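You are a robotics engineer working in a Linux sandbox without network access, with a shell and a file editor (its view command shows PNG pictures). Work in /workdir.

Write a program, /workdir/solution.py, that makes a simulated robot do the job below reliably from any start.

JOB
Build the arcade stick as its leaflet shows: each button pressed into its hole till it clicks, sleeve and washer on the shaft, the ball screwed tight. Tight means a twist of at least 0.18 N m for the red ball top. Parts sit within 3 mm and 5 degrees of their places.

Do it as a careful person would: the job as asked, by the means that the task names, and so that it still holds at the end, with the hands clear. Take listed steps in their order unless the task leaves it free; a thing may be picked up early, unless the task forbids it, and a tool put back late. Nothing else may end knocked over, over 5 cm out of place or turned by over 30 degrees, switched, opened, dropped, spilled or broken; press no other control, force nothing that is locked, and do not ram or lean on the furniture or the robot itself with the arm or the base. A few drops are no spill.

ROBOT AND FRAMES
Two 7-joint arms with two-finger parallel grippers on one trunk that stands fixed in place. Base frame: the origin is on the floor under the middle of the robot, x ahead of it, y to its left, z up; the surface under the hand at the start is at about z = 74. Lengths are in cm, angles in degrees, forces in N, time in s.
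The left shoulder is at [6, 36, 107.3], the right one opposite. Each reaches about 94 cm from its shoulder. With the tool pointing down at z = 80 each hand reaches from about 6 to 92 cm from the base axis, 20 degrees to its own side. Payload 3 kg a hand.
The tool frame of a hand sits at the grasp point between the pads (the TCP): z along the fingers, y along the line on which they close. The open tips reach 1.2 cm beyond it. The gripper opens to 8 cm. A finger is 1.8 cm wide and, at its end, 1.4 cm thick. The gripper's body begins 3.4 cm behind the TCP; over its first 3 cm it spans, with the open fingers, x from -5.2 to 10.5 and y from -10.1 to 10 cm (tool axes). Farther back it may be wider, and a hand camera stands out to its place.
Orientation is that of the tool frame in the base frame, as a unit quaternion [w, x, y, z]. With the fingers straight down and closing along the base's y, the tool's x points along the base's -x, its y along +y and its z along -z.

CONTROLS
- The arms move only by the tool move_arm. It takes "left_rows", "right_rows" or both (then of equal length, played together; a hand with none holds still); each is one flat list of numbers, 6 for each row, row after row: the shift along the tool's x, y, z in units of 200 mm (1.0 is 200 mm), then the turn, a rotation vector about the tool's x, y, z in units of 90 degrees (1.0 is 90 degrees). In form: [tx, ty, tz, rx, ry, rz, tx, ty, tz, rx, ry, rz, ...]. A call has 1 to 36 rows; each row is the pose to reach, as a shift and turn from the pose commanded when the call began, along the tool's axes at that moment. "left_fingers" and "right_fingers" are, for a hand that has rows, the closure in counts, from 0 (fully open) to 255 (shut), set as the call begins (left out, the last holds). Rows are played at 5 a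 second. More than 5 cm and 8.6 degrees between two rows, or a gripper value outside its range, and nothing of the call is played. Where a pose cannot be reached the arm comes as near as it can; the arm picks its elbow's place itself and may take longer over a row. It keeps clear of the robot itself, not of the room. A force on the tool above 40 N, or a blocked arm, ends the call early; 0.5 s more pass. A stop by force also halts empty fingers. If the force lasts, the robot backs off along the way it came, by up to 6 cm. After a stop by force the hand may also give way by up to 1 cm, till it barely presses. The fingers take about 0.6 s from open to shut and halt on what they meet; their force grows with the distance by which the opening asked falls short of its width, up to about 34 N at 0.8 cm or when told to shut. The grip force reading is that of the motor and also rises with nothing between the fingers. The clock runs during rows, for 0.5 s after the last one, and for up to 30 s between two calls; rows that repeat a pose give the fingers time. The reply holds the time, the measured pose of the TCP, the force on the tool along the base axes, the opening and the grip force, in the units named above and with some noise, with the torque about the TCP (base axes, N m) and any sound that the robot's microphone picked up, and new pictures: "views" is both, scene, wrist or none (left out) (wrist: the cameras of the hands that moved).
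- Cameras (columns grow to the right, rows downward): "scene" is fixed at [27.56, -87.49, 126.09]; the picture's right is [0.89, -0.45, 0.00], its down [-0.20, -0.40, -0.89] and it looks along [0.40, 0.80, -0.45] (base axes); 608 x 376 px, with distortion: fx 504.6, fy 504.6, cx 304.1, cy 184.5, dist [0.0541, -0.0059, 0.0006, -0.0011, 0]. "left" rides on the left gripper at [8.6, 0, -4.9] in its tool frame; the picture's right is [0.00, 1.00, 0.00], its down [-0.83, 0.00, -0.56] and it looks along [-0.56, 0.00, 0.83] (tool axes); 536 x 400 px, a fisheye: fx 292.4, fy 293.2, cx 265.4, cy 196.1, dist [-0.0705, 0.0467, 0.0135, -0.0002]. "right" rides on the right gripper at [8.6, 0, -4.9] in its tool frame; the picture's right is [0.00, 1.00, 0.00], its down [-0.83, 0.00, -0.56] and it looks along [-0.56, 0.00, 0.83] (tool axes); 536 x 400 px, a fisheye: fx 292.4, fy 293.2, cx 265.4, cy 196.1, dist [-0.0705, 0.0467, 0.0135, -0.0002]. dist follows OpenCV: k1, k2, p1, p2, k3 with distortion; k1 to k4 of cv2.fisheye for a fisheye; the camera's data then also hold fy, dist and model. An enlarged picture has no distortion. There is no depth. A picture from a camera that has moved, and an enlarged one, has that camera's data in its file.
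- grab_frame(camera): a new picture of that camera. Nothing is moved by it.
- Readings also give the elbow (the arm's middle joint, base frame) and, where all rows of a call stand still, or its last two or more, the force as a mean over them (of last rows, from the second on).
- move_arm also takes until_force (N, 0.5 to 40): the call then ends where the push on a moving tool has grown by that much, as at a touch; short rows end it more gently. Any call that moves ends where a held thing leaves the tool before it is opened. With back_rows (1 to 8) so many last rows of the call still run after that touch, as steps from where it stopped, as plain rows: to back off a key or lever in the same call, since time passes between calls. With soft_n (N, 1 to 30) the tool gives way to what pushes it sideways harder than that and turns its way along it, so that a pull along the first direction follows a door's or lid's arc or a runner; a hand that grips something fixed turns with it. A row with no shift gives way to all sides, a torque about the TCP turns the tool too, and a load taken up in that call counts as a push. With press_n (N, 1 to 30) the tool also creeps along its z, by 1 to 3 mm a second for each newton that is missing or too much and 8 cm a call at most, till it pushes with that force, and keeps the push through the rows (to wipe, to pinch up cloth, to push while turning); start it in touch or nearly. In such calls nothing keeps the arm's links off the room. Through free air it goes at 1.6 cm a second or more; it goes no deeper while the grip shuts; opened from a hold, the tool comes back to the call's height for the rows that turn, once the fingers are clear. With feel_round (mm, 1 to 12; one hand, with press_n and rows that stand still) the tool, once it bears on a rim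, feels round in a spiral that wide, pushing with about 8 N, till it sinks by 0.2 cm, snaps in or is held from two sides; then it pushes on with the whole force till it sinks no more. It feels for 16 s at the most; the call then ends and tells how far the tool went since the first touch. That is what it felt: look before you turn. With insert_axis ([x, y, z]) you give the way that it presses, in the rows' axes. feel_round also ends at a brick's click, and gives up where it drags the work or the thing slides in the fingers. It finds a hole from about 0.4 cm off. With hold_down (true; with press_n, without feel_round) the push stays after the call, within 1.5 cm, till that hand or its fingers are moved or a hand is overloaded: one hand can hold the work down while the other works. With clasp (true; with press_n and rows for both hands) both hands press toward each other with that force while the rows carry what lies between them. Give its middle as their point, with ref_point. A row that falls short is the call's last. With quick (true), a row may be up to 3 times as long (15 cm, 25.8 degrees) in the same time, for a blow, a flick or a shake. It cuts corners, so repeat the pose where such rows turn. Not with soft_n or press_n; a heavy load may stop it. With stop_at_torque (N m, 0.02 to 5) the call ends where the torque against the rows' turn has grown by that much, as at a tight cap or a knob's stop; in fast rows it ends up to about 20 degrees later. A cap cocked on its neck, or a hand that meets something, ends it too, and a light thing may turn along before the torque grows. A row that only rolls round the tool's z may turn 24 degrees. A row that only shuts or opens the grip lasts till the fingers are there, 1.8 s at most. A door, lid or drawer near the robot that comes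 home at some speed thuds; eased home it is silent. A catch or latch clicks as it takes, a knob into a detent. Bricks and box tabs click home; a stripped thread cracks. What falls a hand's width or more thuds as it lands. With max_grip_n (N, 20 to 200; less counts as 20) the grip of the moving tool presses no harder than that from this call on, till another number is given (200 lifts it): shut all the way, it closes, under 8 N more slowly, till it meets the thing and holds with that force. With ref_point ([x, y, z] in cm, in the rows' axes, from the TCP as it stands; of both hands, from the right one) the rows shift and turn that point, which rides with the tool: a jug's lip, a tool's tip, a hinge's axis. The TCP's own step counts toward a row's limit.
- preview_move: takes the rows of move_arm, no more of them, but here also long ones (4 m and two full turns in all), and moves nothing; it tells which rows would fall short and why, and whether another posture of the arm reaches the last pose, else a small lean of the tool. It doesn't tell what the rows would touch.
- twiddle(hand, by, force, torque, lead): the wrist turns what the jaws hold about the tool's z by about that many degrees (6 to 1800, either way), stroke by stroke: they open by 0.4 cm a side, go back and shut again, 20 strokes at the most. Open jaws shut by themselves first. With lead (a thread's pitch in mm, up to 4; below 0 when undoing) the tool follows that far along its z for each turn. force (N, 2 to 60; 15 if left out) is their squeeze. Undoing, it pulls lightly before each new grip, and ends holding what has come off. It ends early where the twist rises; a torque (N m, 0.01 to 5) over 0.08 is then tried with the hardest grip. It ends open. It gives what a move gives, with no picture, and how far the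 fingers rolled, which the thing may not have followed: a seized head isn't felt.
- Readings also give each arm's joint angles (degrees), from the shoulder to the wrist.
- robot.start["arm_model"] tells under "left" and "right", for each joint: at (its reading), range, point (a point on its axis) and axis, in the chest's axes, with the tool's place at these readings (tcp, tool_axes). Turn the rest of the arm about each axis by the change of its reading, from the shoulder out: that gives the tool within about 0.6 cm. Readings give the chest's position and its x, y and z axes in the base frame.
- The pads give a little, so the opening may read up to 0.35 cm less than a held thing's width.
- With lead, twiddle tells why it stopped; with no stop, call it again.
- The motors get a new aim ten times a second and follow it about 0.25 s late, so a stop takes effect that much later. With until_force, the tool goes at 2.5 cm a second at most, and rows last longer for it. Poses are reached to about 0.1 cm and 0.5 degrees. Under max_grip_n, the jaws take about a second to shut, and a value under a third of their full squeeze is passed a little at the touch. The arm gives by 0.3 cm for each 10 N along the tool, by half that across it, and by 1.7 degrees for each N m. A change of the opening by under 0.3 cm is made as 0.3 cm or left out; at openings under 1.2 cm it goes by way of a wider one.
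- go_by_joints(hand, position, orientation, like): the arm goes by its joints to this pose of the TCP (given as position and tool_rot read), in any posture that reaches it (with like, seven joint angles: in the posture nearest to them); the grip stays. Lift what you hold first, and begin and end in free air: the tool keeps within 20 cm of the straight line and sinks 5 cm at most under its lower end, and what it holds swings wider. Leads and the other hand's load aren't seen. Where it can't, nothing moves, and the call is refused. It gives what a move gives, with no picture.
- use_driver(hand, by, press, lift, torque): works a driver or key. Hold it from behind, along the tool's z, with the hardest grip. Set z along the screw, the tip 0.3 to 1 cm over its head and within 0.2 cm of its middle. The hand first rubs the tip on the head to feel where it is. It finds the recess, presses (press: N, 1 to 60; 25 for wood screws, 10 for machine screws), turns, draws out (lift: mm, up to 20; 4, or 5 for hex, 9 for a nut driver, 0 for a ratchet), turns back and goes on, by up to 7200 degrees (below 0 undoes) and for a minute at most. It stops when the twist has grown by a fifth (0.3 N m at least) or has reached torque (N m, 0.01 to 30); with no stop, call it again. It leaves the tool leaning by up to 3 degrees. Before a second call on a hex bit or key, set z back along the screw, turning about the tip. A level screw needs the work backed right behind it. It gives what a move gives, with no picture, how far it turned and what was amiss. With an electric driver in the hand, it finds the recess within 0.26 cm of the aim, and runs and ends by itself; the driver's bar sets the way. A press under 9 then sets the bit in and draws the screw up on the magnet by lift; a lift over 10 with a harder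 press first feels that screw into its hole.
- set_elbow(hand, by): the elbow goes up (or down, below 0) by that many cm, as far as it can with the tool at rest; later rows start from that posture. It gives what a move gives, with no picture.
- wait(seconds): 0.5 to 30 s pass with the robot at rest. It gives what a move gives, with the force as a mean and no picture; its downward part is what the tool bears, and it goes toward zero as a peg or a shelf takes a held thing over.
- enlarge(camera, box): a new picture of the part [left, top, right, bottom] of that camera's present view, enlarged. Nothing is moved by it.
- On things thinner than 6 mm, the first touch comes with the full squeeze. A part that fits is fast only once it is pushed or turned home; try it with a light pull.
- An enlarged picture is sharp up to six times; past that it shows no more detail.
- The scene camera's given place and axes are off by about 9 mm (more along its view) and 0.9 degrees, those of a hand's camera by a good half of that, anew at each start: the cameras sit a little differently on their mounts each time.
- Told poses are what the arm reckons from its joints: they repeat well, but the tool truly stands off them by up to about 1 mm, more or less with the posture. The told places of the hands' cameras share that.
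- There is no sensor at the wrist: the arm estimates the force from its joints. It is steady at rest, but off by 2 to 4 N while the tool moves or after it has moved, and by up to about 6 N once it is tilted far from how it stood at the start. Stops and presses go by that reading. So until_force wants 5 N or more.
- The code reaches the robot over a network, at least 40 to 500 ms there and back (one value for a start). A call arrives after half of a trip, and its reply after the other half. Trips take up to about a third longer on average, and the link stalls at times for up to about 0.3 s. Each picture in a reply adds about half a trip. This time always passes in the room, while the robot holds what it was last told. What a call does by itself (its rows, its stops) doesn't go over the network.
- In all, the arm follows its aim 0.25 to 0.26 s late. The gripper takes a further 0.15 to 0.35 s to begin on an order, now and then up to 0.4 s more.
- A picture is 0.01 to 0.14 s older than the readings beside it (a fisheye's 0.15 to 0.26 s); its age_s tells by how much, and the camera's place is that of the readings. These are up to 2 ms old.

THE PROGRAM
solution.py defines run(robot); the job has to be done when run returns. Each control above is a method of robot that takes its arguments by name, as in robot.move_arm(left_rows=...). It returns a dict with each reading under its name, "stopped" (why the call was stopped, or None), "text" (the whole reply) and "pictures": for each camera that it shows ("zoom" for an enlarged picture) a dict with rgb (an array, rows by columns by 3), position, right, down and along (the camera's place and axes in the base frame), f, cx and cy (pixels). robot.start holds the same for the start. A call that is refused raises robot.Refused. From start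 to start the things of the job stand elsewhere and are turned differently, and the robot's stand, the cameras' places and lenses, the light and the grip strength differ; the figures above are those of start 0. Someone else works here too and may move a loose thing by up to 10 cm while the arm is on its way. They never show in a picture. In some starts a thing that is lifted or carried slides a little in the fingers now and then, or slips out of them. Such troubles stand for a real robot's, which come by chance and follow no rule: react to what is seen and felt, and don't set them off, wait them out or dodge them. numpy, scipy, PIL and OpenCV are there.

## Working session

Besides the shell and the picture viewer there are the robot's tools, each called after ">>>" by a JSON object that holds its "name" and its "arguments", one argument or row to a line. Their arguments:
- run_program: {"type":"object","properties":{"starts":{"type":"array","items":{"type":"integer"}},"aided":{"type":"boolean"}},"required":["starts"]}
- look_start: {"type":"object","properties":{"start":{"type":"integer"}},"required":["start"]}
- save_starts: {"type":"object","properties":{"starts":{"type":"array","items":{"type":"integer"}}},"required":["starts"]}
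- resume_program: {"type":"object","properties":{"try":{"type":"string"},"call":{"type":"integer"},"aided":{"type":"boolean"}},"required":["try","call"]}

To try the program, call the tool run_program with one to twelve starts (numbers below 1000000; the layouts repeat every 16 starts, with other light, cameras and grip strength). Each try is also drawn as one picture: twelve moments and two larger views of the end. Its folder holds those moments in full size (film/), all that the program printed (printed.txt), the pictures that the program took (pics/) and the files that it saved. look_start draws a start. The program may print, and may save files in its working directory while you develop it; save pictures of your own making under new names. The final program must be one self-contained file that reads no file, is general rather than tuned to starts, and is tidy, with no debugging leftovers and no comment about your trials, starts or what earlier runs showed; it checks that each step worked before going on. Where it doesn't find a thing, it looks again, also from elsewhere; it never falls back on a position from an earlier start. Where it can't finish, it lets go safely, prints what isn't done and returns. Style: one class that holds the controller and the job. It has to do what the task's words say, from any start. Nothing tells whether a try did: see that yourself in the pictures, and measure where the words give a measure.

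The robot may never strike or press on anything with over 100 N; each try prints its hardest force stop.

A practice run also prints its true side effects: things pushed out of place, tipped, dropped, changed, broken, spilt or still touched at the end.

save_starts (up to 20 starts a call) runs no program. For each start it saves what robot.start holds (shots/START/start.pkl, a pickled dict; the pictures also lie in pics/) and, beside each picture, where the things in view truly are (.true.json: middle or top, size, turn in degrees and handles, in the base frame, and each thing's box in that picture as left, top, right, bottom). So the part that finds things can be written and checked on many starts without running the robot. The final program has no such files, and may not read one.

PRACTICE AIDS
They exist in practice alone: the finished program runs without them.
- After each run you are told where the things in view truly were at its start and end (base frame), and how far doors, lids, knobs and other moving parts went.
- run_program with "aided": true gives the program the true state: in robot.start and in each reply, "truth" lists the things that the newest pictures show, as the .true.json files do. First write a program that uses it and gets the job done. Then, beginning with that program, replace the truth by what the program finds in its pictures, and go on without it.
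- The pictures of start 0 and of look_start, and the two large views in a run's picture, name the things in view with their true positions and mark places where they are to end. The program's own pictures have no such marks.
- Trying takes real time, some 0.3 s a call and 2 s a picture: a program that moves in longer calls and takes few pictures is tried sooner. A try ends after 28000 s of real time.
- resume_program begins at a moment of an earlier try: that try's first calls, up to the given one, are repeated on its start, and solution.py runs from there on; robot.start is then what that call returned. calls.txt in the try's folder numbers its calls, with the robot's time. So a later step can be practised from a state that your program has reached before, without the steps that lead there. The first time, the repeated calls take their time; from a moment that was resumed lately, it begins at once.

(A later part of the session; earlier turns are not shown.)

```bash
cd /workdir && cat src/a_head.py src/b_geom.py src/c_view.py src/d_part.py
```

```text
"""Builds the arcade stick in the order of its leaflet, with two arms and their hand cameras.

Lengths are in cm and angles in degrees. A pose of a tool is (x, y, z, yaw, pitch, roll): with all
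three angles at zero the fingers point down and the camera is on the robot's side. The case's own
frame has its origin in the middle of the top plate, x toward the logo and y toward the shaft.
"""
from itertools import product
from types import SimpleNamespace as Record

import cv2
import numpy as np
from scipy.optimize import least_squares
from scipy.spatial.transform import Rotation

X, Y, Z = np.eye(3)
DOWN = np.diag([-1.0, 1.0, -1.0])
SIDE = {'left': 1, 'right': -1}
OTHER = {'left': 'right', 'right': 'left'}
QUARTER_TURN = np.array([0, 0, 0, 90, 0, 0])
YAWS = np.arange(-220.0, 221.0, 10.0)
PITCHES = np.arange(-45.0, 56.0, 5.0)
NO_PLAN = Record(cost=np.inf, weak=True)

# ---------------------------------------------------------------- the kit

TABLE = 74.0
BOARD = TABLE + 1.2
PLATE = BOARD + 5.0
CASE_HALF = np.array([9.5, 15.0])
BOARD_HALF = np.array([11.5, 33.0])
PEGS = [(-0.5, 20.5), (-7.5, 24.0), (-0.5, 28.0)]
PEG_SHOULDER = 1.25
SHAFT = (-1.2, 8.2)
SHAFT_HEIGHT = 3.7
CAP_HEIGHT = 0.8
GREY_PRINT = [(-7.6, -15), (9.5, -15), (9.5, 0), (6.85, 2.95), (5.7, 15), (-4.2, 15), (-6.85, 2.4)]
LEAFLET_WIDTH, LEAFLET_SLANT, LEAFLET_LEAN = 42.0, 30.3, 29.0

# In the board's frame: where to look for parts, and the x of the strip where they are set down.
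SEARCH_POINTS = [(13, 8), (6, 32), (-13, 20), (-13, -18), (4, -33), (13, -12), (-16, 0), (0, 0),
                 (-14, 38), (-14, -38), (14, 42), (14, -42), (0, 52), (0, -52)]
FREE_STRIP = -21.0
NUDGE = 5.0  # how far a part is pushed at a time that lies where it can't be taken
BORE_HEIGHT = 1.52
THREAD_PITCH = 1.0  # mm
TIGHTENING = (0.28, 0.28, 0.28, 0.28, 0.22)  # N m, the last for fingers that slip on the ball

# Each part with its shape, its colour and its place on the plate, in the leaflet's order.
PARTS = {
    'white button': ('small', 'white', (6.8, -4.0)),
    'black button': ('small', 'black', (6.8, -8.5)),
    'red button': ('large', 'red', (0.4, -1.2)),
    'yellow button': ('large', 'yellow', (1.8, -5.4)),
    'green button': ('large', 'green', (1.4, -9.8)),
    'blue button': ('large', 'blue', (-4.4, -0.6)),
    'orange button': ('large', 'orange', (-3.0, -4.8)),
    'purple button': ('large', 'purple', (-3.4, -9.2)),
    'sleeve': ('sleeve', 'black', SHAFT),
    'washer': ('washer', 'red', SHAFT),
    'ball': ('ball', 'red', SHAFT),
}
HOLE_RADIUS = {'small': 1.206, 'large': 1.508}

FAINT_EDGE = 12.0     # the strength of an edge that counts half as a measurement
BORE_CONTRAST = 0.08  # the least step from the ball's red to the grey of its bore


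# ---------------------------------------------------------------- geometry


def unit(v):
    return v / (np.linalg.norm(v, axis=-1, keepdims=True) + 1e-12)


def dot(a, b):
    return np.sum(a * b, axis=-1, keepdims=True)


def wrap(angle):
    return (angle + 180) % 360 - 180


def angle_between(a, b):
    return np.degrees(np.arccos(np.clip(dot(unit(a), unit(b))[..., 0], -1, 1)))


def heading_of(v):
    """The direction of a vector as seen from above."""
    return np.degrees(np.arctan2(v[..., 1], v[..., 0]))


def off_line(point, start, through):
    """The distance of a point from the line that runs from start through another point."""
    return np.linalg.norm(np.cross(point - start, unit(through - start)))


def turn(axis, angle):
    """The matrix of a turn about a unit axis."""
    return Rotation.from_rotvec(np.radians(angle) * np.asarray(axis)).as_matrix()


def combinations(*values):
    """One flat array for each argument, which together run through all their combinations."""
    return [grid.ravel() for grid in np.meshgrid(*[np.array(v, float) for v in values])]


def honeycomb(spacing):
    """The 19 innermost points of a lattice of triangles, from the middle outward."""
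    points = spacing * np.stack(combinations(*[range(-2, 3)] * 2), axis=1) @ [(1, 0), (0.5, 0.866)]
    return points[np.argsort(np.linalg.norm(points, axis=1))[:19]]


def tool_axes(poses):
    """The tool's x, y and z, as the columns of a matrix for each pose."""
    return Rotation.from_euler('ZYX', poses[..., 3:], degrees=True).as_matrix() @ DOWN


def poses_with(point, in_tool, yaw, pitch, roll=0.0):
    """The poses with these angles that put a point of the tool frame on a point of the room."""
    angles = np.stack(np.broadcast_arrays(np.atleast_1d(yaw), pitch, roll), axis=-1)
    poses = np.hstack([np.zeros_like(angles, float), angles])
    in_tool = np.broadcast_to(in_tool, angles.shape)
    poses[:, :3] = point - np.einsum('nij,nj->ni', tool_axes(poses), in_tool)
    return poses


def raised(pose, by):
    return pose + np.array([0, 0, by, 0, 0, 0])


def interpolate(corners, step=4.5, swing=8.0):
    """Poses from corner to corner, the first left out, each within one row of the one before."""
    poses = []
    for a, b in zip(corners[:-1], corners[1:]):
        yaw, pitch, roll = np.abs(b[3:] - a[3:])
        count = max(np.linalg.norm(b[:3] - a[:3]) / step, (np.hypot(yaw, pitch) + roll) / swing)
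        poses += list(np.linspace(a, b, int(count) + 2)[1:])
    return np.array(poses)


def on_frame(frame, points):
    """Room coordinates of points (x, y) or (x, y, z) of a level frame (x, y, z, yaw)."""
    points = np.asarray(points, float)
    return frame[:3] + points @ turn(Z, frame[3])[:, :points.shape[-1]].T


def in_frame(frame, points):
    """The coordinates of points of the room in a level frame."""
    return (points - frame[:3]) @ turn(Z, frame[3])


def make_box(origin, axes, low, high):
    """The box between two opposite corners, which are given in the frame of origin and axes."""
    low, high = np.array(low, float), np.array(high, float)
    return Record(centre=origin + axes @ (low + high) / 2, axes=axes, half=np.abs(high - low) / 2)


def box_distance(box, points):
    """Distance from the surface of a box, below zero inside it."""
    beyond = np.abs((points - box.centre) @ box.axes) - box.half
    return np.linalg.norm(np.maximum(beyond, 0), axis=-1) + np.minimum(beyond.max(axis=-1), 0)


def post_distance(post, points):
    """Distance from an upright cylinder (x, y, radius, top) that has no lower end."""
    aside = np.hypot(points[..., 0] - post[0], points[..., 1] - post[1]) - post[2]
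    above = points[..., 2] - post[3]
    outside = np.hypot(np.maximum(aside, 0), np.maximum(above, 0))
    return outside + np.minimum(np.maximum(aside, above), 0)


def blocked(eye, points, boxes):
    """Tells for each point whether one of the boxes lies between it and the eye."""
    hit = np.zeros(np.broadcast_shapes(eye.shape, points.shape)[:-1], bool)
    for box in boxes:
        start = (eye - box.centre) @ box.axes
        way = (points - eye) @ box.axes + 1e-9
        a, b = (-box.half - start) / way, (box.half - start) / way
        enter, leave = np.minimum(a, b).max(axis=-1), np.maximum(a, b).min(axis=-1)
        hit |= (enter < leave) & (enter < 1) & (leave > 0)
    return hit


def hand_shape():
    """Points on the hand, in the tool frame: x, y, z, radius, and the jaw they move with."""
    rows = []
    for z, half, thick in [(1.2, 0.9, 1.4), (0.3, 0.9, 1.4), (-0.6, 0.9, 1.5), (-1.3, 1.0, 2.1),
                           (-2.0, 1.05, 2.6), (-3.0, 1.05, 2.6)]:
        for x, y, jaw in product((-half, 0, half), (0, thick / 2, thick), (-1, 1)):
            rows.append((x, y * jaw, z, 0, jaw))
    solid = [product((-1.8, -0.6, 0.6, 1.8), np.linspace(-10.1, 10.1, 19), [-3.4]),
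             product((-5.2, -4.1, -3.0), (-1.6, -0.5, 0.5, 1.6), [-4.45]),
             product([-5.2], (-1.6, 0, 1.6), (-5.3, -6.2, -7.1, -8.0))]
    solid += [product((-half, half), np.linspace(-10.2, 10.2, 9), [z])
              for half, z in [(2.1, -4.7), (2.4, -6.0), (2.8, -8.0), (3.2, -10.0)]]
    solid += [product([x], (-1.7, -0.6, 0.6, 1.7), [z])
              for x, z in [(10.1, -5.3), (8.8, -5.6), (7.4, -6.2), (11.0, -6.8), (11.6, -8.2)]]
    rows += [(*point, 0, 0) for points in solid for point in points]
    rows += [(0, 0, -13.0, 4.6, 0), (0, 0, -17.0, 4.6, 0), (0, 0, -21.0, 5.5, 0)]
    return np.array(rows, float)


HAND_SHAPE = hand_shape()


def arm_posture(shoulder, poses):
    """How the arm stands, elbow on top, at these poses of its tool.

    Gives the wrist's centre, the way up the forearm, the forearm's roll and the hand's twist.
    """
    axes = tool_axes(poses)
    along = axes[..., 2]
    flange = poses[:, :3] - 20.7 * along
    forearm = inward = unit(shoulder - flange)
    for _ in range(3):
        link = unit(np.cross(along, np.cross(forearm + 0.15 * inward, along)))
        wrist = flange + 8.8 * link
        span = np.linalg.norm(shoulder - wrist, axis=-1, keepdims=True)
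        line = (shoulder - wrist) / span
        rise = np.arccos(np.clip((39.3 ** 2 + span ** 2 - 32.7 ** 2) / (78.6 * span), -1, 1))
        rise += np.radians(12.1)
        forearm = line * np.cos(rise) + unit(Z - dot(Z, line) * line) * np.sin(rise)
    twist = np.degrees(np.arctan2(dot(link, axes[..., 1]), dot(link, axes[..., 0])))[:, 0]
    level = poses[:, 3] - heading_of(poses[:, :3] - shoulder)
    return Record(wrist=wrist, forearm=forearm, twist=level + wrap(twist - level),
                  roll=angle_between(np.cross(along, link), np.cross(line, Z)))


# ---------------------------------------------------------------- pictures


def make_view(picture):
    """A picture with its camera: eye, axes (right, down, along as columns) and lens."""
    axes = np.stack([picture['right'], picture['down'], picture['along']], axis=1)
    return Record(image=cv2.GaussianBlur(picture['rgb'].astype(np.float32), (0, 0), 0.7),
                  eye=np.array(picture['position'], float),
                  axes=Rotation.from_matrix(axes).as_matrix(),
                  focal=np.array([picture['f'], picture.get('fy', picture['f'])]),
                  middle=np.array([picture['cx'], picture['cy']]),
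                  bend=picture['dist'] if picture.get('model') == 'fisheye' else None,
                  screens=[])


def corrected(view, error):
    """The view with its camera shifted and turned along its own axes."""
    eye = view.eye + view.axes @ error[:3]
    axes = view.axes @ Rotation.from_rotvec(error[3:], degrees=True).as_matrix()
    return Record(**{**vars(view), 'eye': eye, 'axes': axes})


def project(view, points):
    """The pixels (column, row) at which points of the room appear."""
    local = (points - view.eye) @ view.axes
    if view.bend is None:
        return view.middle + view.focal * local[..., :2] / np.maximum(local[..., 2:], 0.01)
    angle = np.minimum(np.arctan2(np.hypot(local[..., :1], local[..., 1:2]), local[..., 2:]), 1.4)
    bent = angle * np.polyval([*view.bend[::-1], 1], angle ** 2)
    return view.middle + view.focal * unit(local[..., :2]) * bent


def visible(view, points):
    """Tells for each point whether it is in the picture and behind none of the view's screens."""
    pixels = project(view, points)
    inside = np.all((pixels > 3) & (pixels < np.array(view.image.shape[1::-1]) - 4), axis=-1)
    return inside & ~blocked(view.eye, points, view.screens)


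def sample(image, pixels):
    return cv2.remap(image, pixels.astype(np.float32), None, cv2.INTER_LINEAR,
                     borderMode=cv2.BORDER_REPLICATE)


def colours_at(view, grid):
    """The image that the view gives of a grid of points of the room."""
    return sample(view.image, project(view, grid))


def flat_grid(origin, down, right, rows, columns):
    """Points of a plane, laid out as the pixels of an image."""
    return origin + rows[:, None, None] * down + columns[None, :, None] * right


def find_edges(view, points, tangents, span, dark_left):
    """Looks up to span cm across each expected edge for the real one.

    Gives its pixel, its normal in the picture and its weight as a measurement. With dark_left only
    edges count that are darker on the left of their tangent.
    """
    pixels = project(view, points)
    along = unit(project(view, points + 0.01 * tangents) - pixels)
    normals = along @ np.array([[0, 1], [-1, 0]])
    scale = view.focal[0] / np.linalg.norm(points - view.eye, axis=1)
    step = np.maximum(max(span / 12, 0.015) * scale, 0.25)
    offsets = np.arange(-18, 19)
    across = pixels[:, None] + (step[:, None] * offsets)[..., None] * normals[:, None]
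    strip = sum(sample(view.image, across + (shift * scale[:, None] * along)[:, None])
                for shift in np.linspace(-0.08, 0.08, 5)) / 5
    slope = cv2.GaussianBlur(np.gradient(strip, axis=1), (9, 1), 1.5)[:, 5:-5]
    strength = np.maximum(slope.mean(axis=2), 0) if dark_left else np.linalg.norm(slope, axis=2)
    strength *= (scale / step)[:, None] / np.sqrt(strip.mean(axis=(1, 2)) + 10)[:, None]
    peaks = (strength[:, 1:-1] >= strength[:, :-2]) & (strength[:, 1:-1] > strength[:, 2:])
    nearness = np.exp(-(offsets[6:-6] * (step / scale)[:, None] / span) ** 2)
    best = (strength[:, 1:-1] * peaks * nearness).argmax(axis=1) + 1
    before, top, after = (strength[np.arange(len(best)), best + i] for i in (-1, 0, 1))
    fine = np.clip(0.5 * (after - before) / np.maximum(2 * top - before - after, 1e-6), -1, 1)
    found = pixels + ((best - 13 + fine) * step)[:, None] * normals
    weight = peaks.any(axis=1) * top ** 2 / (top ** 2 + FAINT_EDGE ** 2)
    return Record(pixels=found, normals=normals / scale[:, None], weight=weight)


def edge_misfit(view, points, edges):
    """How far, in cm across the line of sight, the points lie from the edges found for them."""
    return dot(project(view, points) - edges.pixels, edges.normals)[:, 0]


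def robust(misfit, edges, spread):
    """Residuals for least squares that give little say to weak edges and to wrong ones."""
    return edges.weight * np.sign(misfit) * np.sqrt(np.log1p((misfit / spread) ** 2))


def best_match(image, template):
    """Correlation, and the row and column of the template's middle, where it fits best."""
    scores = cv2.matchTemplate(image.astype(np.float32), template.astype(np.float32),
                               cv2.TM_CCOEFF_NORMED)
    where = np.unravel_index(np.argmax(scores), scores.shape)
    return scores[where], np.array(where) + (np.array(template.shape) - 1) // 2


# ---------------------------------------------------------------- the case and the leaflet


def ring(middle, radius, count):
    """Points spread evenly round a circle, anticlockwise."""
    angles = np.linspace(0, 2 * np.pi, count, endpoint=False)
    return np.array(middle) + radius * np.stack([np.cos(angles), np.sin(angles)], axis=1)


def plate_outlines(filled=()):
    """The dark shapes on the plate, as polygons that run anticlockwise: open holes and arrows."""
    shapes = [ring(place, HOLE_RADIUS[kind], 24) for name, (kind, _, place) in PARTS.items()
              if kind in HOLE_RADIUS and name not in filled]
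< truncated lines 342-438 >
...hape)
        if scores.max() > best[0]:
            best = scores.max(), np.append(grid[row + 1, column], yaw)
    return best


# ---------------------------------------------------------------- the shapes of the parts


def button_shape(body):
    """The shape of a button whose body has this radius."""
    flange, cap = body + 0.183, body - 0.226
    return Record(outline=[(-1.29, body - 0.19), (-1.0, body), (0.51, body), (0.511, flange),
                           (0.74, flange), (0.85, cap), (1.2, cap), (1.3, cap - 0.4)],
                  rims=[(-1.29, body - 0.19), (-1.0, body), (0.511, flange), (0.74, flange),
                        (0.85, cap + 0.06), (1.2, cap)],
                  radius=flange, half=1.3, lying=(83, flange - 0.07),
                  mounted=[(flange, 0.4), (cap, CAP_HEIGHT)], seat=CAP_HEIGHT - 1.3,
                  let_go=(0.4, 0.6, 0.8), push=(15, 0.4), taken=0.33, lean=35,
                  grip=0.65, across=(0, -0.45, 0.45), depths=(0.4, 0.65, 0.9, 1.1, 1.3, 1.42, 1.55))


# Every part is round about an axis that points up when it is in place.
#   outline, rims  (height above the middle, radius) of its side, and of circles that show as edges
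#   radius, half   its greatest radius and half its length
#   lying          the tilt, and the height of the middle, when it lies on its side
#   mounted, seat  in place: (radius, height above the plate) of its steps; the middle's height
#   let_go         the heights of the middle above the plate at which the fingers may let it go
#   push, taken    force and step to set it in with; how far it has to sink to count as taken
#   lean           how far the tool may lean as it sets the part in
#   grip           the height above the middle at which it is held
#   across, depths where that point may lie along the tool's x and z
SHAPES = {
    'large': button_shape(1.467),
    'small': button_shape(1.162),
    'sleeve': Record(outline=[(-1.36, 0.62), (-1.25, 0.647), (1.25, 0.647), (1.36, 0.62)],
                     rims=[(-1.355, 0.62), (1.355, 0.62), (-1.36, 0.465), (1.36, 0.465)],
                     radius=0.65, half=1.35, lying=(90, 0.65), mounted=[(0.65, 2.7)], seat=1.35,
                     let_go=(3.0, 3.3, 3.7), push=(7, 0.3), taken=0.6, lean=45,
                     grip=0.6, across=(0, -0.3, 0.3, -0.55, 0.55), depths=(0.3, 0.55, 0.8)),
    'washer': Record(outline=[(-0.07, 1.9), (0.07, 1.9)],
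                     rims=[(-0.07, 1.9), (0.07, 1.9), (0.07, 0.726), (-0.07, 0.726)],
                     radius=1.9, half=0.07, lying=None, mounted=[(1.9, 0.2)], seat=0.07,
                     let_go=(1.0, 1.4), push=(7, 0.3), taken=0.6, lean=10,
                     grip=0.0, across=(0,), depths=(0.3, 0.6, 0.9, 1.4)),
    'ball': Record(radius=1.742, half=1.58, lying=None, mounted=[(1.75, 6.2)], seat=4.3,
                   let_go=(4.4,), push=(6, 0.2), taken=0.22, lean=0,
                   grip=0.0, across=(0,), depths=(0.2, 0.5, 0.8)),
}


def part_edges(kind, centre, axis, eye):
    """Points, 0.2 cm apart, and tangents of the edges that the part shows to the eye."""
    shape, sight = SHAPES[kind], eye - centre
    if kind == 'ball':
        axis, ratio = unit(sight), shape.radius / np.linalg.norm(sight)
        horizon = shape.radius * np.array([ratio, np.sqrt(1 - ratio ** 2)])
        shape = Record(outline=[], rims=[horizon])
    side = unit(np.cross(axis, sight + 1e-4 * np.array([1, 2, 3])))
    front = np.cross(side, axis)
    points, tangents = [], []
    for height, radius in shape.rims:
        outward = ring((0, 0), 1, int(radius * 31)) @ np.array([front, side])
        points.append(centre + height * axis + radius * outward)
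        tangents.append(np.cross(axis, outward))
    for (z0, r0), (z1, r1) in zip(shape.outline, shape.outline[1:]):
        grazing = (r0 + (r1 - r0) / (z1 - z0) * (sight @ axis - z0)) / max(sight @ front, 1e-6)
        if z1 - z0 > 0.2 and abs(grazing) < 0.9:
            count = int((z1 - z0) / 0.2)
            share = (np.arange(count)[:, None] + 0.5) / count
            for sign in (-1, 1):
                outward = grazing * front + sign * np.sqrt(1 - grazing ** 2) * side
                way = (z1 - z0) * axis + (r1 - r0) * outward
                points.append(centre + z0 * axis + r0 * outward + share * way)
                tangents.append(np.tile(unit(way), (count, 1)))
    points, tangents = np.vstack(points), np.vstack(tangents)
    if not shape.outline:
        return points, tangents
    rays = np.linspace(0.1, 4, 50)[:, None] * unit(eye - points)[:, None]
    rays += (points - centre)[:, None]
    limit = np.interp(rays @ axis, *np.transpose(shape.outline), left=0, right=0)
    hidden = np.any(np.linalg.norm(np.cross(rays, axis), axis=2) < limit - 0.02, axis=1)
    return points[~hidden], tangents[~hidden]


def height_over_floor(kind, level):
    """How high a part's middle is when it touches a floor; level is the z of its axis."""
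    if kind == 'ball':
        return np.where(level > 0.97, SHAPES[kind].half, SHAPES[kind].radius)
    heights, radii = np.transpose(SHAPES[kind].outline)
    level = np.clip(level, -1, 1)[..., None]
    return np.max(radii * np.sqrt(1 - level ** 2) - heights * level, axis=-1)


def standing_room(thing):
    """The upright cylinder (x, y, radius, top) that a loose thing stays within."""
    shape = SHAPES[thing.kind]
    reach = 0 if thing.kind == 'ball' else shape.half * np.hypot(*thing.axis[:2])
    return (thing.centre[0], thing.centre[1], np.hypot(shape.radius, 0.8 * reach) + 0.1,
            thing.centre[2] + height_over_floor(thing.kind, -thing.axis[2]) + 0.1)


# ---------------------------------------------------------------- finding the parts

# Hue range, least and most saturation, least and most brightness, with the plate's grey at 160.
COLOURS = {
    'red': (345, 372, 0.33, 1, 35, 999),
    'orange': (13, 32, 0.66, 1, 60, 999),
    'yellow': (38, 62, 0.62, 1, 60, 999),
    'green': (108, 135, 0.39, 1, 30, 999),
    'blue': (205, 236, 0.48, 1, 40, 999),
    'purple': (255, 295, 0.3, 1, 35, 999),
    'white': (0, 360, 0, 0.2, 120, 999),
    'black': (0, 360, 0, 0.26, 0, 100),
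}
NOT_SEEN = Record(share=0, score=-np.inf)


def colour_mask(image, colour):
    """Tells for each pixel whether it has the colour."""
    first, last, pale, vivid, dark, bright = COLOURS[colour]
    hue, _, value = cv2.split(cv2.cvtColor(image, cv2.COLOR_RGB2HSV))
    saturation = np.ptp(image, axis=2) / np.maximum(value, 45)
    return ((hue - first) % 360 <= last - first) & (pale <= saturation) & (saturation <= vivid) \
        & (dark <= value) & (value <= bright)


def disc_sum(image, radius):
    """For a map with four cells to the cm, the sums over discs of this radius."""
    cells = np.arange(-16, 17) / 4
    disc = 1.0 * (np.hypot(cells, cells[:, None]) <= radius)
    return cv2.filter2D(image.astype(np.float32), -1, disc, borderType=cv2.BORDER_CONSTANT)


def colour_spots(grid, image, shown, colour):
    """The middles of the part-sized patches of a colour on a map, the likeliest first."""
    mask = colour_mask(image, colour) & shown
    core = 0.55 if colour == 'black' else 0.8
    around = [disc_sum(layer, 3.9) - disc_sum(layer, 2.9) for layer in (mask, shown)]
    scores = disc_sum(mask, core) / (16 * np.pi * core ** 2)
    scores = scores - around[0] / np.maximum(around[1], 60)
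    spots = []
    while scores.max() > 0.5 and len(spots) < 5:
        spot = peak = grid[np.unravel_index(scores.argmax(), scores.shape)]
        for _ in range(3):
            spot = grid[mask & (np.linalg.norm(grid - spot, axis=2) < 2.3)].mean(axis=0)
        scores[np.linalg.norm(grid - (spot + peak) / 2, axis=2) < 2.8] = 0
        spots.append(spot)
    return spots


def colour_share(view, part, colour):
    """How much of what lies just inside a part's edges has the colour, and how much is in sight."""
    points = part_edges(part.kind, part.centre, part.axis, view.eye)[0]
    points = part.centre + 0.75 * (points - part.centre)
    shown = visible(view, points)
    mask = colour_mask(colours_at(view, points[None]), colour)[0]
    return (mask & shown).sum() / max(shown.sum(), 1), shown.mean()


def make_patch(view, point):
    """The surroundings of a point, seen squarely at a fixed scale, and their edges by direction."""
    forward, distance = unit(point - view.eye), np.linalg.norm(point - view.eye)
    right = unit(np.cross(view.axes[:, 1], forward))
    cells = np.arange(-80, 81) / 20
    grid = flat_grid(point, np.cross(forward, right), right, cells, cells)
    image = cv2.GaussianBlur(view.image, (0, 0), view.focal[0] / distance / 40)
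    image = sample(image, project(view, grid))
    shown = visible(view, grid)
    down, across = np.gradient(np.sqrt(image + 10), axis=(0, 1))
    slopes = [np.linalg.norm(across * np.cos(a) + down * np.sin(a), axis=2)
              for a in np.radians(np.arange(0, 180, 15))]
    edges = [np.maximum(slope - slopes[i - 6], 0) * shown for i, slope in enumerate(slopes)]
    edges = [cv2.dilate((edge / (edge + 0.35)).astype(np.float32), None) for edge in edges]
    camera = Record(eye=view.eye, focal=20 * distance, middle=80, bend=None,
                    axes=np.stack([right, np.cross(forward, right), forward], axis=1))
    edges = np.pad(np.where(shown, edges, 0.25), ((0, 0), (30, 30), (30, 30)))
    return Record(camera=camera, edges=edges)


def slide_part(patch, kind, guess, reach):
    """Shifts a guessed pose across the patch, by up to reach cm, to where its edges fit best."""
    camera, span = patch.camera, int(20 * reach)
    points, tangents = part_edges(kind, guess.centre, guess.axis, camera.eye)
    pixels = project(camera, points)
    along = project(camera, points + 0.01 * tangents) - pixels
    bins = np.round((heading_of(along) + 90) / 15).astype(int) % 12
    corners = np.clip(np.round(pixels).astype(int), 0, 160) + 30 - span
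    scores = sum(patch.edges[b, row:row + 2 * span + 1, column:column + 2 * span + 1] - 0.3
                 for b, (column, row) in zip(bins, corners))
    best = np.unravel_index(scores.argmax(), scores.shape)
    pixel = project(camera, guess.centre) + np.array(best[::-1]) - span
    ray = camera.axes @ np.append(pixel - camera.middle, camera.focal)
    centre = camera.eye + ray * ((guess.centre - camera.eye) @ guess.plane) / (ray @ guess.plane)
    return scores[best] - guess.doubt, Record(**{**vars(guess), 'centre': centre, 'kind': kind})


def fit_part(view, guess):
    """Refines a pose on the edges of the view, within the guess's leeway along its frame's axes.

    The result has a share (of its edges that were found) and a score (growing with their length).
    """
    def moved(state, points):
        rotation = Rotation.from_rotvec(guess.frame @ state[3:], degrees=True).as_matrix()
        return guess.centre + guess.frame @ state[:3] + points @ rotation.T, rotation

    def residuals(state, spread):
        misfit = edge_misfit(view, moved(state, body)[0], edges)
        return np.append(robust(misfit, edges, spread), state / guess.leeway)

    state = np.zeros(6)
    for span in (0.3, 0.2, 0.13, 0.09, 0.06):
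        centre, rotation = moved(state, np.zeros(3))
        points, tangents = part_edges(guess.kind, centre, rotation @ guess.axis, view.eye)
        shown = visible(view, points)
        if shown.sum() < 15:
            return NOT_SEEN
        body = (points[shown] - centre) @ rotation
        edges = find_edges(view, points[shown], tangents[shown], span, False)
        state = least_squares(residuals, state, args=(span / 2,), max_nfev=8,
                              x_scale=guess.leeway).x
    support = edges.weight * np.exp(-(edge_misfit(view, moved(state, body)[0], edges) / 0.05) ** 2)
    centre, rotation = moved(state, np.zeros(3))
    return Record(kind=guess.kind, centre=centre, axis=rotation @ guess.axis, share=support.mean(),
                  score=np.sum(support - 0.3) - guess.doubt)


def make_guess(centre, tilt, heading, leeway, plane=Z, doubt=0):
    """A pose to try. It may slide in the plane of that normal; doubt is taken off its score."""
    frame = turn(Z, heading)
    return Record(centre=centre, axis=frame @ turn(Y, tilt) @ Z, frame=frame, plane=plane,
                  leeway=np.array(leeway), doubt=doubt)


def resting_poses(kind, point, floor):
    """Guesses for a part that rests on the floor near the point."""
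    shape = SHAPES[kind]
    centre = np.append(point[:2], floor + shape.half)
    guesses = [make_guess(centre, tilt, 0, (1, 1, 0.05, 0.3, 0.3, 1))
               for tilt in ((0, 180) if kind in HOLE_RADIUS else (0,))]
    if shape.lying:
        tilt, height = shape.lying
        centre = np.append(point[:2], floor + height)
        guesses += [make_guess(centre, tilt, heading, (1, 1, 0.05, 1, 1, 15))
                    for heading in range(0, 180 if kind == 'sleeve' else 360, 15)]
    return guesses


def leaning_poses(kind, point, floor):
    """Guesses for a part that leans on something near the point, or is stuck in a hole."""
    tilts = {'ball': (), 'washer': (15, 35), 'sleeve': (20, 45, 70)}
    guesses = []
    for tilt in tilts.get(kind, (20, 42, 64, 105, 130, 158)):
        centre = np.append(point[:2], floor + height_over_floor(kind, np.cos(np.radians(tilt))))
        guesses += [make_guess(centre, tilt, heading, (1, 1, 0.6, 15, 15, 15), doubt=8)
                    for heading in range(0, 360, 30)]
    return guesses


def best_fit(view, patch, kind, guesses, reach=1.4):
    """The best pose that the most promising of the guesses lead to."""
    slid = [slide_part(patch, kind, guess, reach) for guess in guesses]
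    fits = [fit_part(view, guess) for _, guess in sorted(slid, key=lambda found: -found[0])[:4]]
    return max(fits, key=lambda fit: fit.score, default=NOT_SEEN)


def find_bore(view, centre):
    """The ball's axis, which points away from its bore, or None if the bore doesn't show."""
    sight = unit(view.eye - centre)
    side = unit(np.cross(sight, (0.1, 0.2, 1)))
    across = np.stack(combinations(*[np.arange(-75, 76, 1.5)] * 2), axis=1)
    across = across[np.linalg.norm(across, axis=1) < 74]
    turns = Rotation.from_rotvec(across @ np.array([side, np.cross(sight, side)]), degrees=True)
    ways, first = turns.apply(sight), turns.apply(side)
    spokes = np.einsum('kj,jni->nki', ring((0, 0), 1, 12), [first, np.cross(ways, first)])
    inner, outer = (colours_at(view, centre + height * ways[:, None] + radius * spokes)
                    for height, radius in [(BORE_HEIGHT, 0.22), (BORE_HEIGHT + 0.07, 0.4)])
    darker, greyer = (np.log((np.maximum(outer @ mix, 0) + 10) / (np.maximum(inner @ mix, 0) + 10))
                      for mix in [(1, 0.5, 0.5), (1, -1, 0)])
    scores = np.sort(np.minimum(darker, greyer), axis=1)[:, :8].mean(axis=1)
    scores *= visible(view, centre + 1.7 * ways)
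    if scores.max() < BORE_CONTRAST:
        return None
    return -unit(np.maximum(scores - 0.7 * scores.max(), 0) @ ways)
```

```bash
cd /workdir && cat src/e_ctrl.py
```

```text
# ---------------------------------------------------------------- the controller and the job


class Builder:
    """Drives the robot and builds the stick. A step that fails raises RuntimeError."""

    def __init__(self, robot):
        self.robot = robot
        self.troubles = RuntimeError, robot.Refused
        self.now = robot.start  # the newest readings
        self.active = 'right'   # the hand at work; the other one is parked
        self.awkward = []       # (hand, pose) that the arm did not reach, or that did not work
        self.misses = 0         # attempts in a row at taking a part that have failed
        self.case = self.board = self.leaflet = None
        self.loose = {}         # by name, the parts that were seen: kind, centre and axis
        self.last_seen = {}     # by name, where to look first for a part that is missing
        self.fitted = []        # names of the parts that are in place
        self.held = None        # the part in the fingers, its centre and axis in the tool frame
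        self.laid_ball = None   # how the ball lay as it was set down
        self.snapped = False    # whether the button in hand has clicked
        self.tight = False      # whether the ball has taken its torque
        self.shoulder, self.cameras, self.camera_error, self.white = {}, {}, {}, {}
        for hand in SIDE:
            joints = robot.start['arm_model'][hand]
            self.shoulder[hand] = np.add(robot.start['chest position'], joints['point'][0])
            view, pose = make_view(robot.start['pictures'][hand]), self.pose(hand)
            axes = tool_axes(pose)
            view.eye, view.axes = (view.eye - pose[:3]) @ axes, axes.T @ view.axes
            self.cameras[hand] = view
            self.camera_error[hand] = np.zeros(6)

    # ------------------------------------------------------------ moving

    def pose(self, hand):
        """The measured pose, with the yaw unwrapped by the joints of the wrist."""
        position = np.array(self.now[hand + '_position'], float)
        axes = Rotation.from_quat(np.roll(self.now[hand + '_tool_rot'], -1)).as_matrix()
        angles = Rotation.from_matrix(axes @ DOWN).as_euler('ZYX', degrees=True)
        roll, bend, twist = self.now[hand + '_joint angles'][4:]
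        about = heading_of(position - self.shoulder[hand])
        about += SIDE[hand] * (twist + roll * np.cos(np.radians(bend)))
        angles[0] = about + wrap(angles[0] - about)
        return np.append(position, angles)

    def width(self, hand):
        return self.now[hand + '_width']

    def note(self, reply):
        """Keeps the readings of a reply, and listens for the click of a button."""
        self.now = reply
        self.snapped |= 'snap' in reply['text']
        return reply

    @staticmethod
    def rows(origin, poses):
        """The rows of move_arm that lead from the origin through the poses."""
        axes = tool_axes(origin)
        turns = Rotation.from_matrix(axes.T @ tool_axes(poses)).as_rotvec(degrees=True)
        for before, after in zip(turns, turns[1:]):
            if np.linalg.norm(after - before) > 180:
                after -= 360 * unit(after)
        return np.hstack([(poses[:, :3] - origin[:3]) @ axes / 20, turns / 90]).ravel().tolist()

    def play(self, hand, poses, opening=None, **options):
        """Moves through the poses and rests on the last. Tells whether nothing stopped it."""
        if opening is not None:
            options[hand + '_fingers'] = int(round(255 * (1 - np.clip(opening, 0, 8) / 8)))
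        origin = self.pose(hand)
        poses = np.vstack([poses, poses[-1], poses[-1]])
        for first in range(0, len(poses), 36):
            batch = poses[first:first + 36]
            options[hand + '_rows'] = self.rows(origin, batch)
            if self.note(self.robot.move_arm(**options))['stopped']:
                return False
            origin = batch[-1]
        return True

    def glide(self, hand, goal, step=4.5, **options):
        """Moves straight to the goal, by so many cm a row at the most."""
        return self.play(hand, interpolate([self.pose(hand), goal], step), **options)

    def lower(self, hand, goal, force, step=0.4):
        """Goes gently to a pose below, and tells by how much a touch kept the hand above it."""
        self.glide(hand, goal, step, until_force=force)
        return self.pose(hand)[2] - goal[2]

    def rise(self, hand, by):
        self.glide(hand, raised(self.pose(hand), by), 1.5)

    def set_fingers(self, hand, opening):
        self.play(hand, np.tile(self.pose(hand), (2, 1)), opening)

    def slack(self, hand, poses):
        """How far, in cm or the like, the poses are inside what the arm can do."""
        arm = arm_posture(self.shoulder[hand], poses)
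        span = np.linalg.norm(arm.wrist - self.shoulder[hand], axis=1)
        twist = arm.twist * SIDE[hand]
        return np.min([71.75 - span, (span - 33) / 2, (arm.wrist[:, 0] - 22) / 2,
                       (115 - arm.roll) / 10, (105 - twist) / 10, (twist + 195) / 10,
                       SIDE[hand] * poses[:, 1] + 24], axis=0)

    def in_reach(self, hand, poses):
        """Asks the robot whether the arm can follow these poses."""
        picked = poses[::-1][::len(poses) // 36 + 1][::-1]
        rows = {hand + '_rows': self.rows(self.pose(hand), picked)}
        return 'every row is in reach' in self.robot.preview_move(**rows)['text']

    # ------------------------------------------------------------ keeping clear

    def boxes(self):
        """The case, the leaflet, the board and the table, as far as they are known."""
        boxes = []
        if self.case is not None:
            boxes.append(make_box(self.case[:3], turn(Z, self.case[3]),
                                  (*-CASE_HALF, -20), (*CASE_HALF, 0)))
            axes = turn(Z, self.leaflet.frame[3]) @ turn(Y, LEAFLET_LEAN)
            half = self.leaflet.width / 2
            boxes.append(make_box(self.leaflet.frame[:3], axes,
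                                  (0, -half, -1), (20, half, LEAFLET_SLANT)))
            boxes.append(make_box(self.board[:3], turn(Z, self.board[3]),
                                  (*-BOARD_HALF, -20), (*BOARD_HALF, 0)))
        return boxes + [make_box(TABLE * Z, np.eye(3), (0, -200, -50), (200, 200, 0))]

    def posts(self):
        """What stands on the plate and the board, as (x, y, radius, top) in the room."""
        if self.case is None:
            return []
        posts = [(SHAFT, 0.7, SHAFT_HEIGHT)]
        for name in self.fitted:
            kind, _, place = PARTS[name]
            posts += [(place, radius, top) for radius, top in SHAPES[kind].mounted]
        pegs = [(*on_frame(self.board, peg)[:2], 0.7, BOARD + 1.8) for peg in PEGS]
        return pegs + [(*on_frame(self.case, place)[:2], radius, self.case[2] + top)
                       for place, radius, top in posts]

    def gaps(self, hand, poses, opening, spare=None):
        """The least distance from the hand to each obstacle, for each pose.

        spare is a thing that the hand is meant to touch: a loose one, or the one that it holds.
        """
        shape = HAND_SHAPE
        if self.held and self.held.hand == hand and spare is not self.held:
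            shape = np.vstack([shape, [*self.held.centre, 2.0, 0]])
        opening = np.broadcast_to(opening, len(poses))
        local = shape[:, :3] + opening[:, None, None] / 2 * shape[:, 4:] * Y
        arm = arm_posture(self.shoulder[hand], poses)
        on_hand = poses[:, None, :3] + local @ tool_axes(poses).transpose(0, 2, 1)
        on_arm = np.stack([arm.wrist, arm.wrist + 9 * arm.forearm], axis=1)
        points, radii = np.hstack([on_hand, on_arm]), np.append(shape[:, 3], (6.5, 6.5))
        posts = [standing_room(thing) for thing in self.loose.values() if thing is not spare]
        posts = [post for post in posts + self.posts()
                 if np.hypot(*(poses[:, :2] - post[:2]).T).min() < 24
                 and poses[:, 2].min() < post[3] + 12]
        distances = [box_distance(box, points) for box in self.boxes()]
        distances += [post_distance(post, points) for post in posts]
        return np.stack([(distance - radii).min(axis=1) for distance in distances], axis=1)

    def choose(self, hand, poses, cost, opening, least=0.02, spare=None):
        """The index and full cost of the best pose that is in reach and clear; inf if none is."""
        slack = self.slack(hand, poses)
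        cost = cost + 4 * np.exp(-np.maximum(slack, 0) / 0.8)
        cost += np.abs(poses[:, 3] - self.pose(hand)[3]) / 250
        cost[slack < 0] = np.inf
        for who, pose in self.awkward:
            if who == hand:
                cost[np.all(np.abs(poses - pose) < (0.3, 0.3, 5, 12, 3, 20), axis=1)] = np.inf
                cost[np.all(np.abs(poses - pose)[:, [0, 1, 3, 4]] < (5, 5, 22, 7), axis=1)] += 25
        opening = np.broadcast_to(opening, len(poses))
        order = np.argsort(cost)
        best, lowest = 0, np.inf
        for first in range(0, len(order), 100):
            batch = order[first:first + 100]
            if cost[batch[0]] >= lowest:
                break
            gaps = self.gaps(hand, poses[batch], opening[batch], spare)
            crowding = 6 * np.exp(-np.maximum(gaps - least, 0) / 0.3).sum(axis=1)
            full = np.where(gaps.min(axis=1) < least, np.inf, cost[batch] + crowding)
            if full.min() < lowest:
                best, lowest = batch[full.argmin()], full.min()
        return best, lowest

    def routes(self, hand, goal, opening):
        """Ways to the goal, the best first: straight up, across with room to spare, and down."""
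        start, found = self.pose(hand), []
        for height in (TABLE, 83, 85.5, 88, 91, 95, 100):
            if height == TABLE and np.linalg.norm(goal[:2] - start[:2]) > 6:
                continue
            a, b = (raised(pose, max(height - pose[2], 0)) for pose in (start, goal))
            easy = (a + b) / 2
            outward = easy[:2] - self.shoulder[hand][:2]
            easy[:2] = self.shoulder[hand][:2] + 63 * unit(outward)
            for via in ([], [np.append(a[:3], b[3:])], [np.append(b[:3], a[3:])], [easy],
                        [np.append(easy[:3], a[3:]), np.append(easy[:3], b[3:])]):
                across = np.vstack([a, interpolate([a, *via, b], 1.5, 8)])
                slack = self.slack(hand, across)
                lack = max(np.clip(min(slack[0], slack[-1]) - 0.05, -0.3, 0.25) - slack.min(), 0)
                room = self.gaps(hand, across, opening).min()
                if room > 0.4:
                    corners = [start, a, a, *via, b, b, goal]
                    cost = len(interpolate(corners)) + 40 * max(1.6 - room, 0)
                    found.append((cost + 100 * (lack > 0) + 30 * lack, corners))
                    if not lack:
                        break
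        return [corners for _, corners in sorted(found, key=lambda route: route[0])]

    def travel(self, hand, goal, opening=None, above=0):
        """Takes the hand through free air to so far above the goal. Tells whether it could."""
        widest = max(self.width(hand), opening or 0)
        for corners in self.routes(hand, raised(goal, above), widest)[:3]:
            poses = interpolate(corners, 3.0 if self.held else 4.5)
            if not self.in_reach(hand, np.vstack([poses, goal])):
                continue
            if not self.play(hand, poses, opening):
                raise RuntimeError('the move was stopped: %s' % self.now['stopped'])
            error = np.abs(self.pose(hand) - poses[-1])
            if error[:3].max() < 0.6 and error[3:].max() < 4:
                return True
            break
        self.awkward.append((hand, goal))
        return False

    def go_to_best(self, hand, poses, cost, opening=None):
        """Travels to the best of these poses in free air."""
        widest = max(self.width(hand), opening or 0)
        for _ in range(5):
            index, lowest = self.choose(hand, poses, cost, widest, 1.5)
            if lowest == np.inf:
                break
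            if self.travel(hand, poses[index], opening):
                return
        self.abandon_way(hand)

    def parking_place(self, hand):
        return self.shoulder[hand] + (42, 14 * SIDE[hand], -10)

    def abandon_way(self, hand):
        """Lifts a hand that finds no way, unwinds its arm by the joints, and fails the step."""
        position = self.parking_place(hand)
        self.rise(hand, max(position[2] - self.pose(hand)[2], 0))
        self.note(self.robot.go_by_joints(hand=hand, position=position.tolist(),
                                          orientation=[0, 0, 1, 0],
                                          like=list(self.robot.start[hand + '_joint angles'])))
        raise RuntimeError('the %s hand finds no way there' % hand)

    def park(self, hand):
        position = self.parking_place(hand)
        if np.linalg.norm(self.pose(hand)[:3] - position) > 2:
            self.go_to_best(hand, poses_with(position, 0, YAWS, 0), np.abs(YAWS) / 500)

    def use(self, hand):
        """Makes room for this hand by sending the other one aside."""
        self.park(OTHER[hand])
        self.active = hand

    # ------------------------------------------------------------ looking

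    def finger_screens(self, hand):
        """The fingers as boxes, closely fitted, for looking at what they hold."""
        pose, jaw = self.pose(hand), self.width(hand) / 2
        return [make_box(pose[:3], tool_axes(pose), (-1, side * (jaw + 0.02), -4),
                         (1, side * (jaw + 3), 1.3)) for side in (-1, 1)]

    def screens(self, hand, held=False):
        """The boxes that may hide something from this hand's camera."""
        pose, jaw = self.pose(hand), self.width(hand) / 2
        boxes = [((-2.6, -10.5, -12), (2.6, 10.5, -3.2))]
        for side in (-1, 1):
            boxes += [((-1.1, side * (jaw - 0.1), -1), (1.1, side * (jaw + 1.8), 1.4)),
                      ((-1.3, side * (jaw - 0.1), -4), (1.3, side * (jaw + 3.0), -0.4))]
        if held and self.held and self.held.hand == hand:
            boxes.append((self.held.centre - 1.7, self.held.centre + 1.7))
        boxes = [make_box(pose[:3], tool_axes(pose), *corners) for corners in boxes]
        if self.case is not None:
            case, leaflet = self.boxes()[:2]
            case.centre, case.half = case.centre - 0.7 * Z, case.half + 0.4
            boxes += [case, leaflet]
        return boxes

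    def view_of(self, hand, picture):
        """The view of a hand's picture, with the camera's place and colours set right."""
        view = corrected(make_view(picture), self.camera_error[hand])
        view.image *= 160 / self.white.get(hand, 160)
        view.screens = self.screens(hand)
        return view

    def wide(self, hand):
        return self.view_of(hand, self.robot.grab_frame(camera=hand)['pictures'][hand])

    def close_up(self, hand, point, radius):
        """An enlarged view of what lies within the radius about the point."""
        camera, pose = self.cameras[hand], self.pose(hand)
        local = (point - pose[:3]) @ tool_axes(pose)
        size = np.array(camera.image.shape[1::-1])
        half = min(1.15 * camera.focal[0] * radius / np.linalg.norm(local - camera.eye), 150)
        middle = np.clip(project(camera, local), half, size - 1 - half)
        box = np.round(np.append(middle - half, middle + half)).astype(int).tolist()
        return self.view_of(hand, self.robot.enlarge(camera=hand, box=box)['pictures']['zoom'])

    def viewpoints(self, hand, point, distance, pitches=(-30, -15, 0, 15, 25, 35)):
        """Poses that show the point from that distance, the camera's places, and their costs."""
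        yaw, pitch, aim = combinations(YAWS[::2], pitches, (20, 34, 46))
        rays = np.stack([-np.sin(np.radians(aim)), 0 * aim, np.cos(np.radians(aim))], axis=1)
        eye = self.cameras[hand].eye
        poses = poses_with(point, eye + distance * rays, yaw, pitch)
        return poses, poses[:, :3] + tool_axes(poses) @ eye, np.abs(aim - 34) / 25

    def look_at(self, hand, point, distance, elevation, bearing=None, opening=None):
        """Brings the camera to where it sees the point freely, from about that direction."""
        self.use(hand)
        poses, eyes, cost = self.viewpoints(hand, point, distance)
        cost = cost + ((90 - angle_between(eyes - point, Z) - elevation) / 12) ** 2
        if bearing is not None:
            cost += (wrap(heading_of(eyes - point) - bearing) / 25) ** 2
        around = point + np.hstack([ring((0, 0), 1.7, 8), np.zeros((8, 1))])
        cost += 12 * blocked(eyes[:, None], around, self.boxes()[:2]).mean(axis=1)
        self.go_to_best(hand, poses, cost, opening)

    # ------------------------------------------------------------ finding the case

    def place_case(self, frame):
        """Takes the case's frame as found at the outset. The board lies squarely under it."""
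        self.case = np.array([frame[0], frame[1], PLATE, wrap(frame[3])])
        self.board = self.case - (0, 0, PLATE - BOARD, 0)
        self.leaflet = Record(frame=np.array([frame[0] + 14.5, frame[1], TABLE, 0]), width=50.0)

    def find_case(self):
        """Looks for the case in the first pictures, then from one place after another."""
        views = [self.view_of(hand, self.robot.start['pictures'][hand]) for hand in SIDE]
        lookouts = [('right', 58, -10), ('left', 58, 12), ('right', 70, -25), ('left', 70, 25)]
        score, frame = max(map(search_case, views), key=lambda found: found[0])
        while score < 0.55:
            if not lookouts:
                raise RuntimeError('the case is not to be seen')
            hand, x, y = lookouts.pop(0)
            self.use(hand)
            self.travel(hand, np.array([x, y, 106.0, 0, 0, 0]), 8)
            score, frame = search_case(self.wide(hand))
        self.place_case(frame)

    def calibrate(self, hand):
        """Finds how the camera sits on its hand and how it shows grey, from views of the plate."""
        views, spans = [], (1.5, 0.8, 0.4, 0.2, 0.12)
        for bearing, elevation in [(260, 75), (180, 42), (80, 65), (130, 50), (220, 60)]:
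            self.look_at(hand, on_frame(self.case, -Y), 19, elevation, -bearing * SIDE[hand], 8)
            views.append(self.wide(hand))
            if len(views) >= 4:
                frame, error, agree = fit_case(views, self.case, spans, calibrate=True)
                if agree > 0.6:
                    break
        else:
            raise RuntimeError('the %s camera does not agree with the plate' % hand)
        self.place_case(frame)
        self.camera_error[hand] = error
        views = [corrected(view, error) for view in views]
        spots = on_frame(self.case, [list(product((-6, -1.5, 4.5), (-13, -7.3, -2.8, 2.8)))])
        greys = [colours_at(view, spots)[visible(view, spots)] for view in views]
        self.white[hand] = np.median(np.vstack(greys), axis=0)
```

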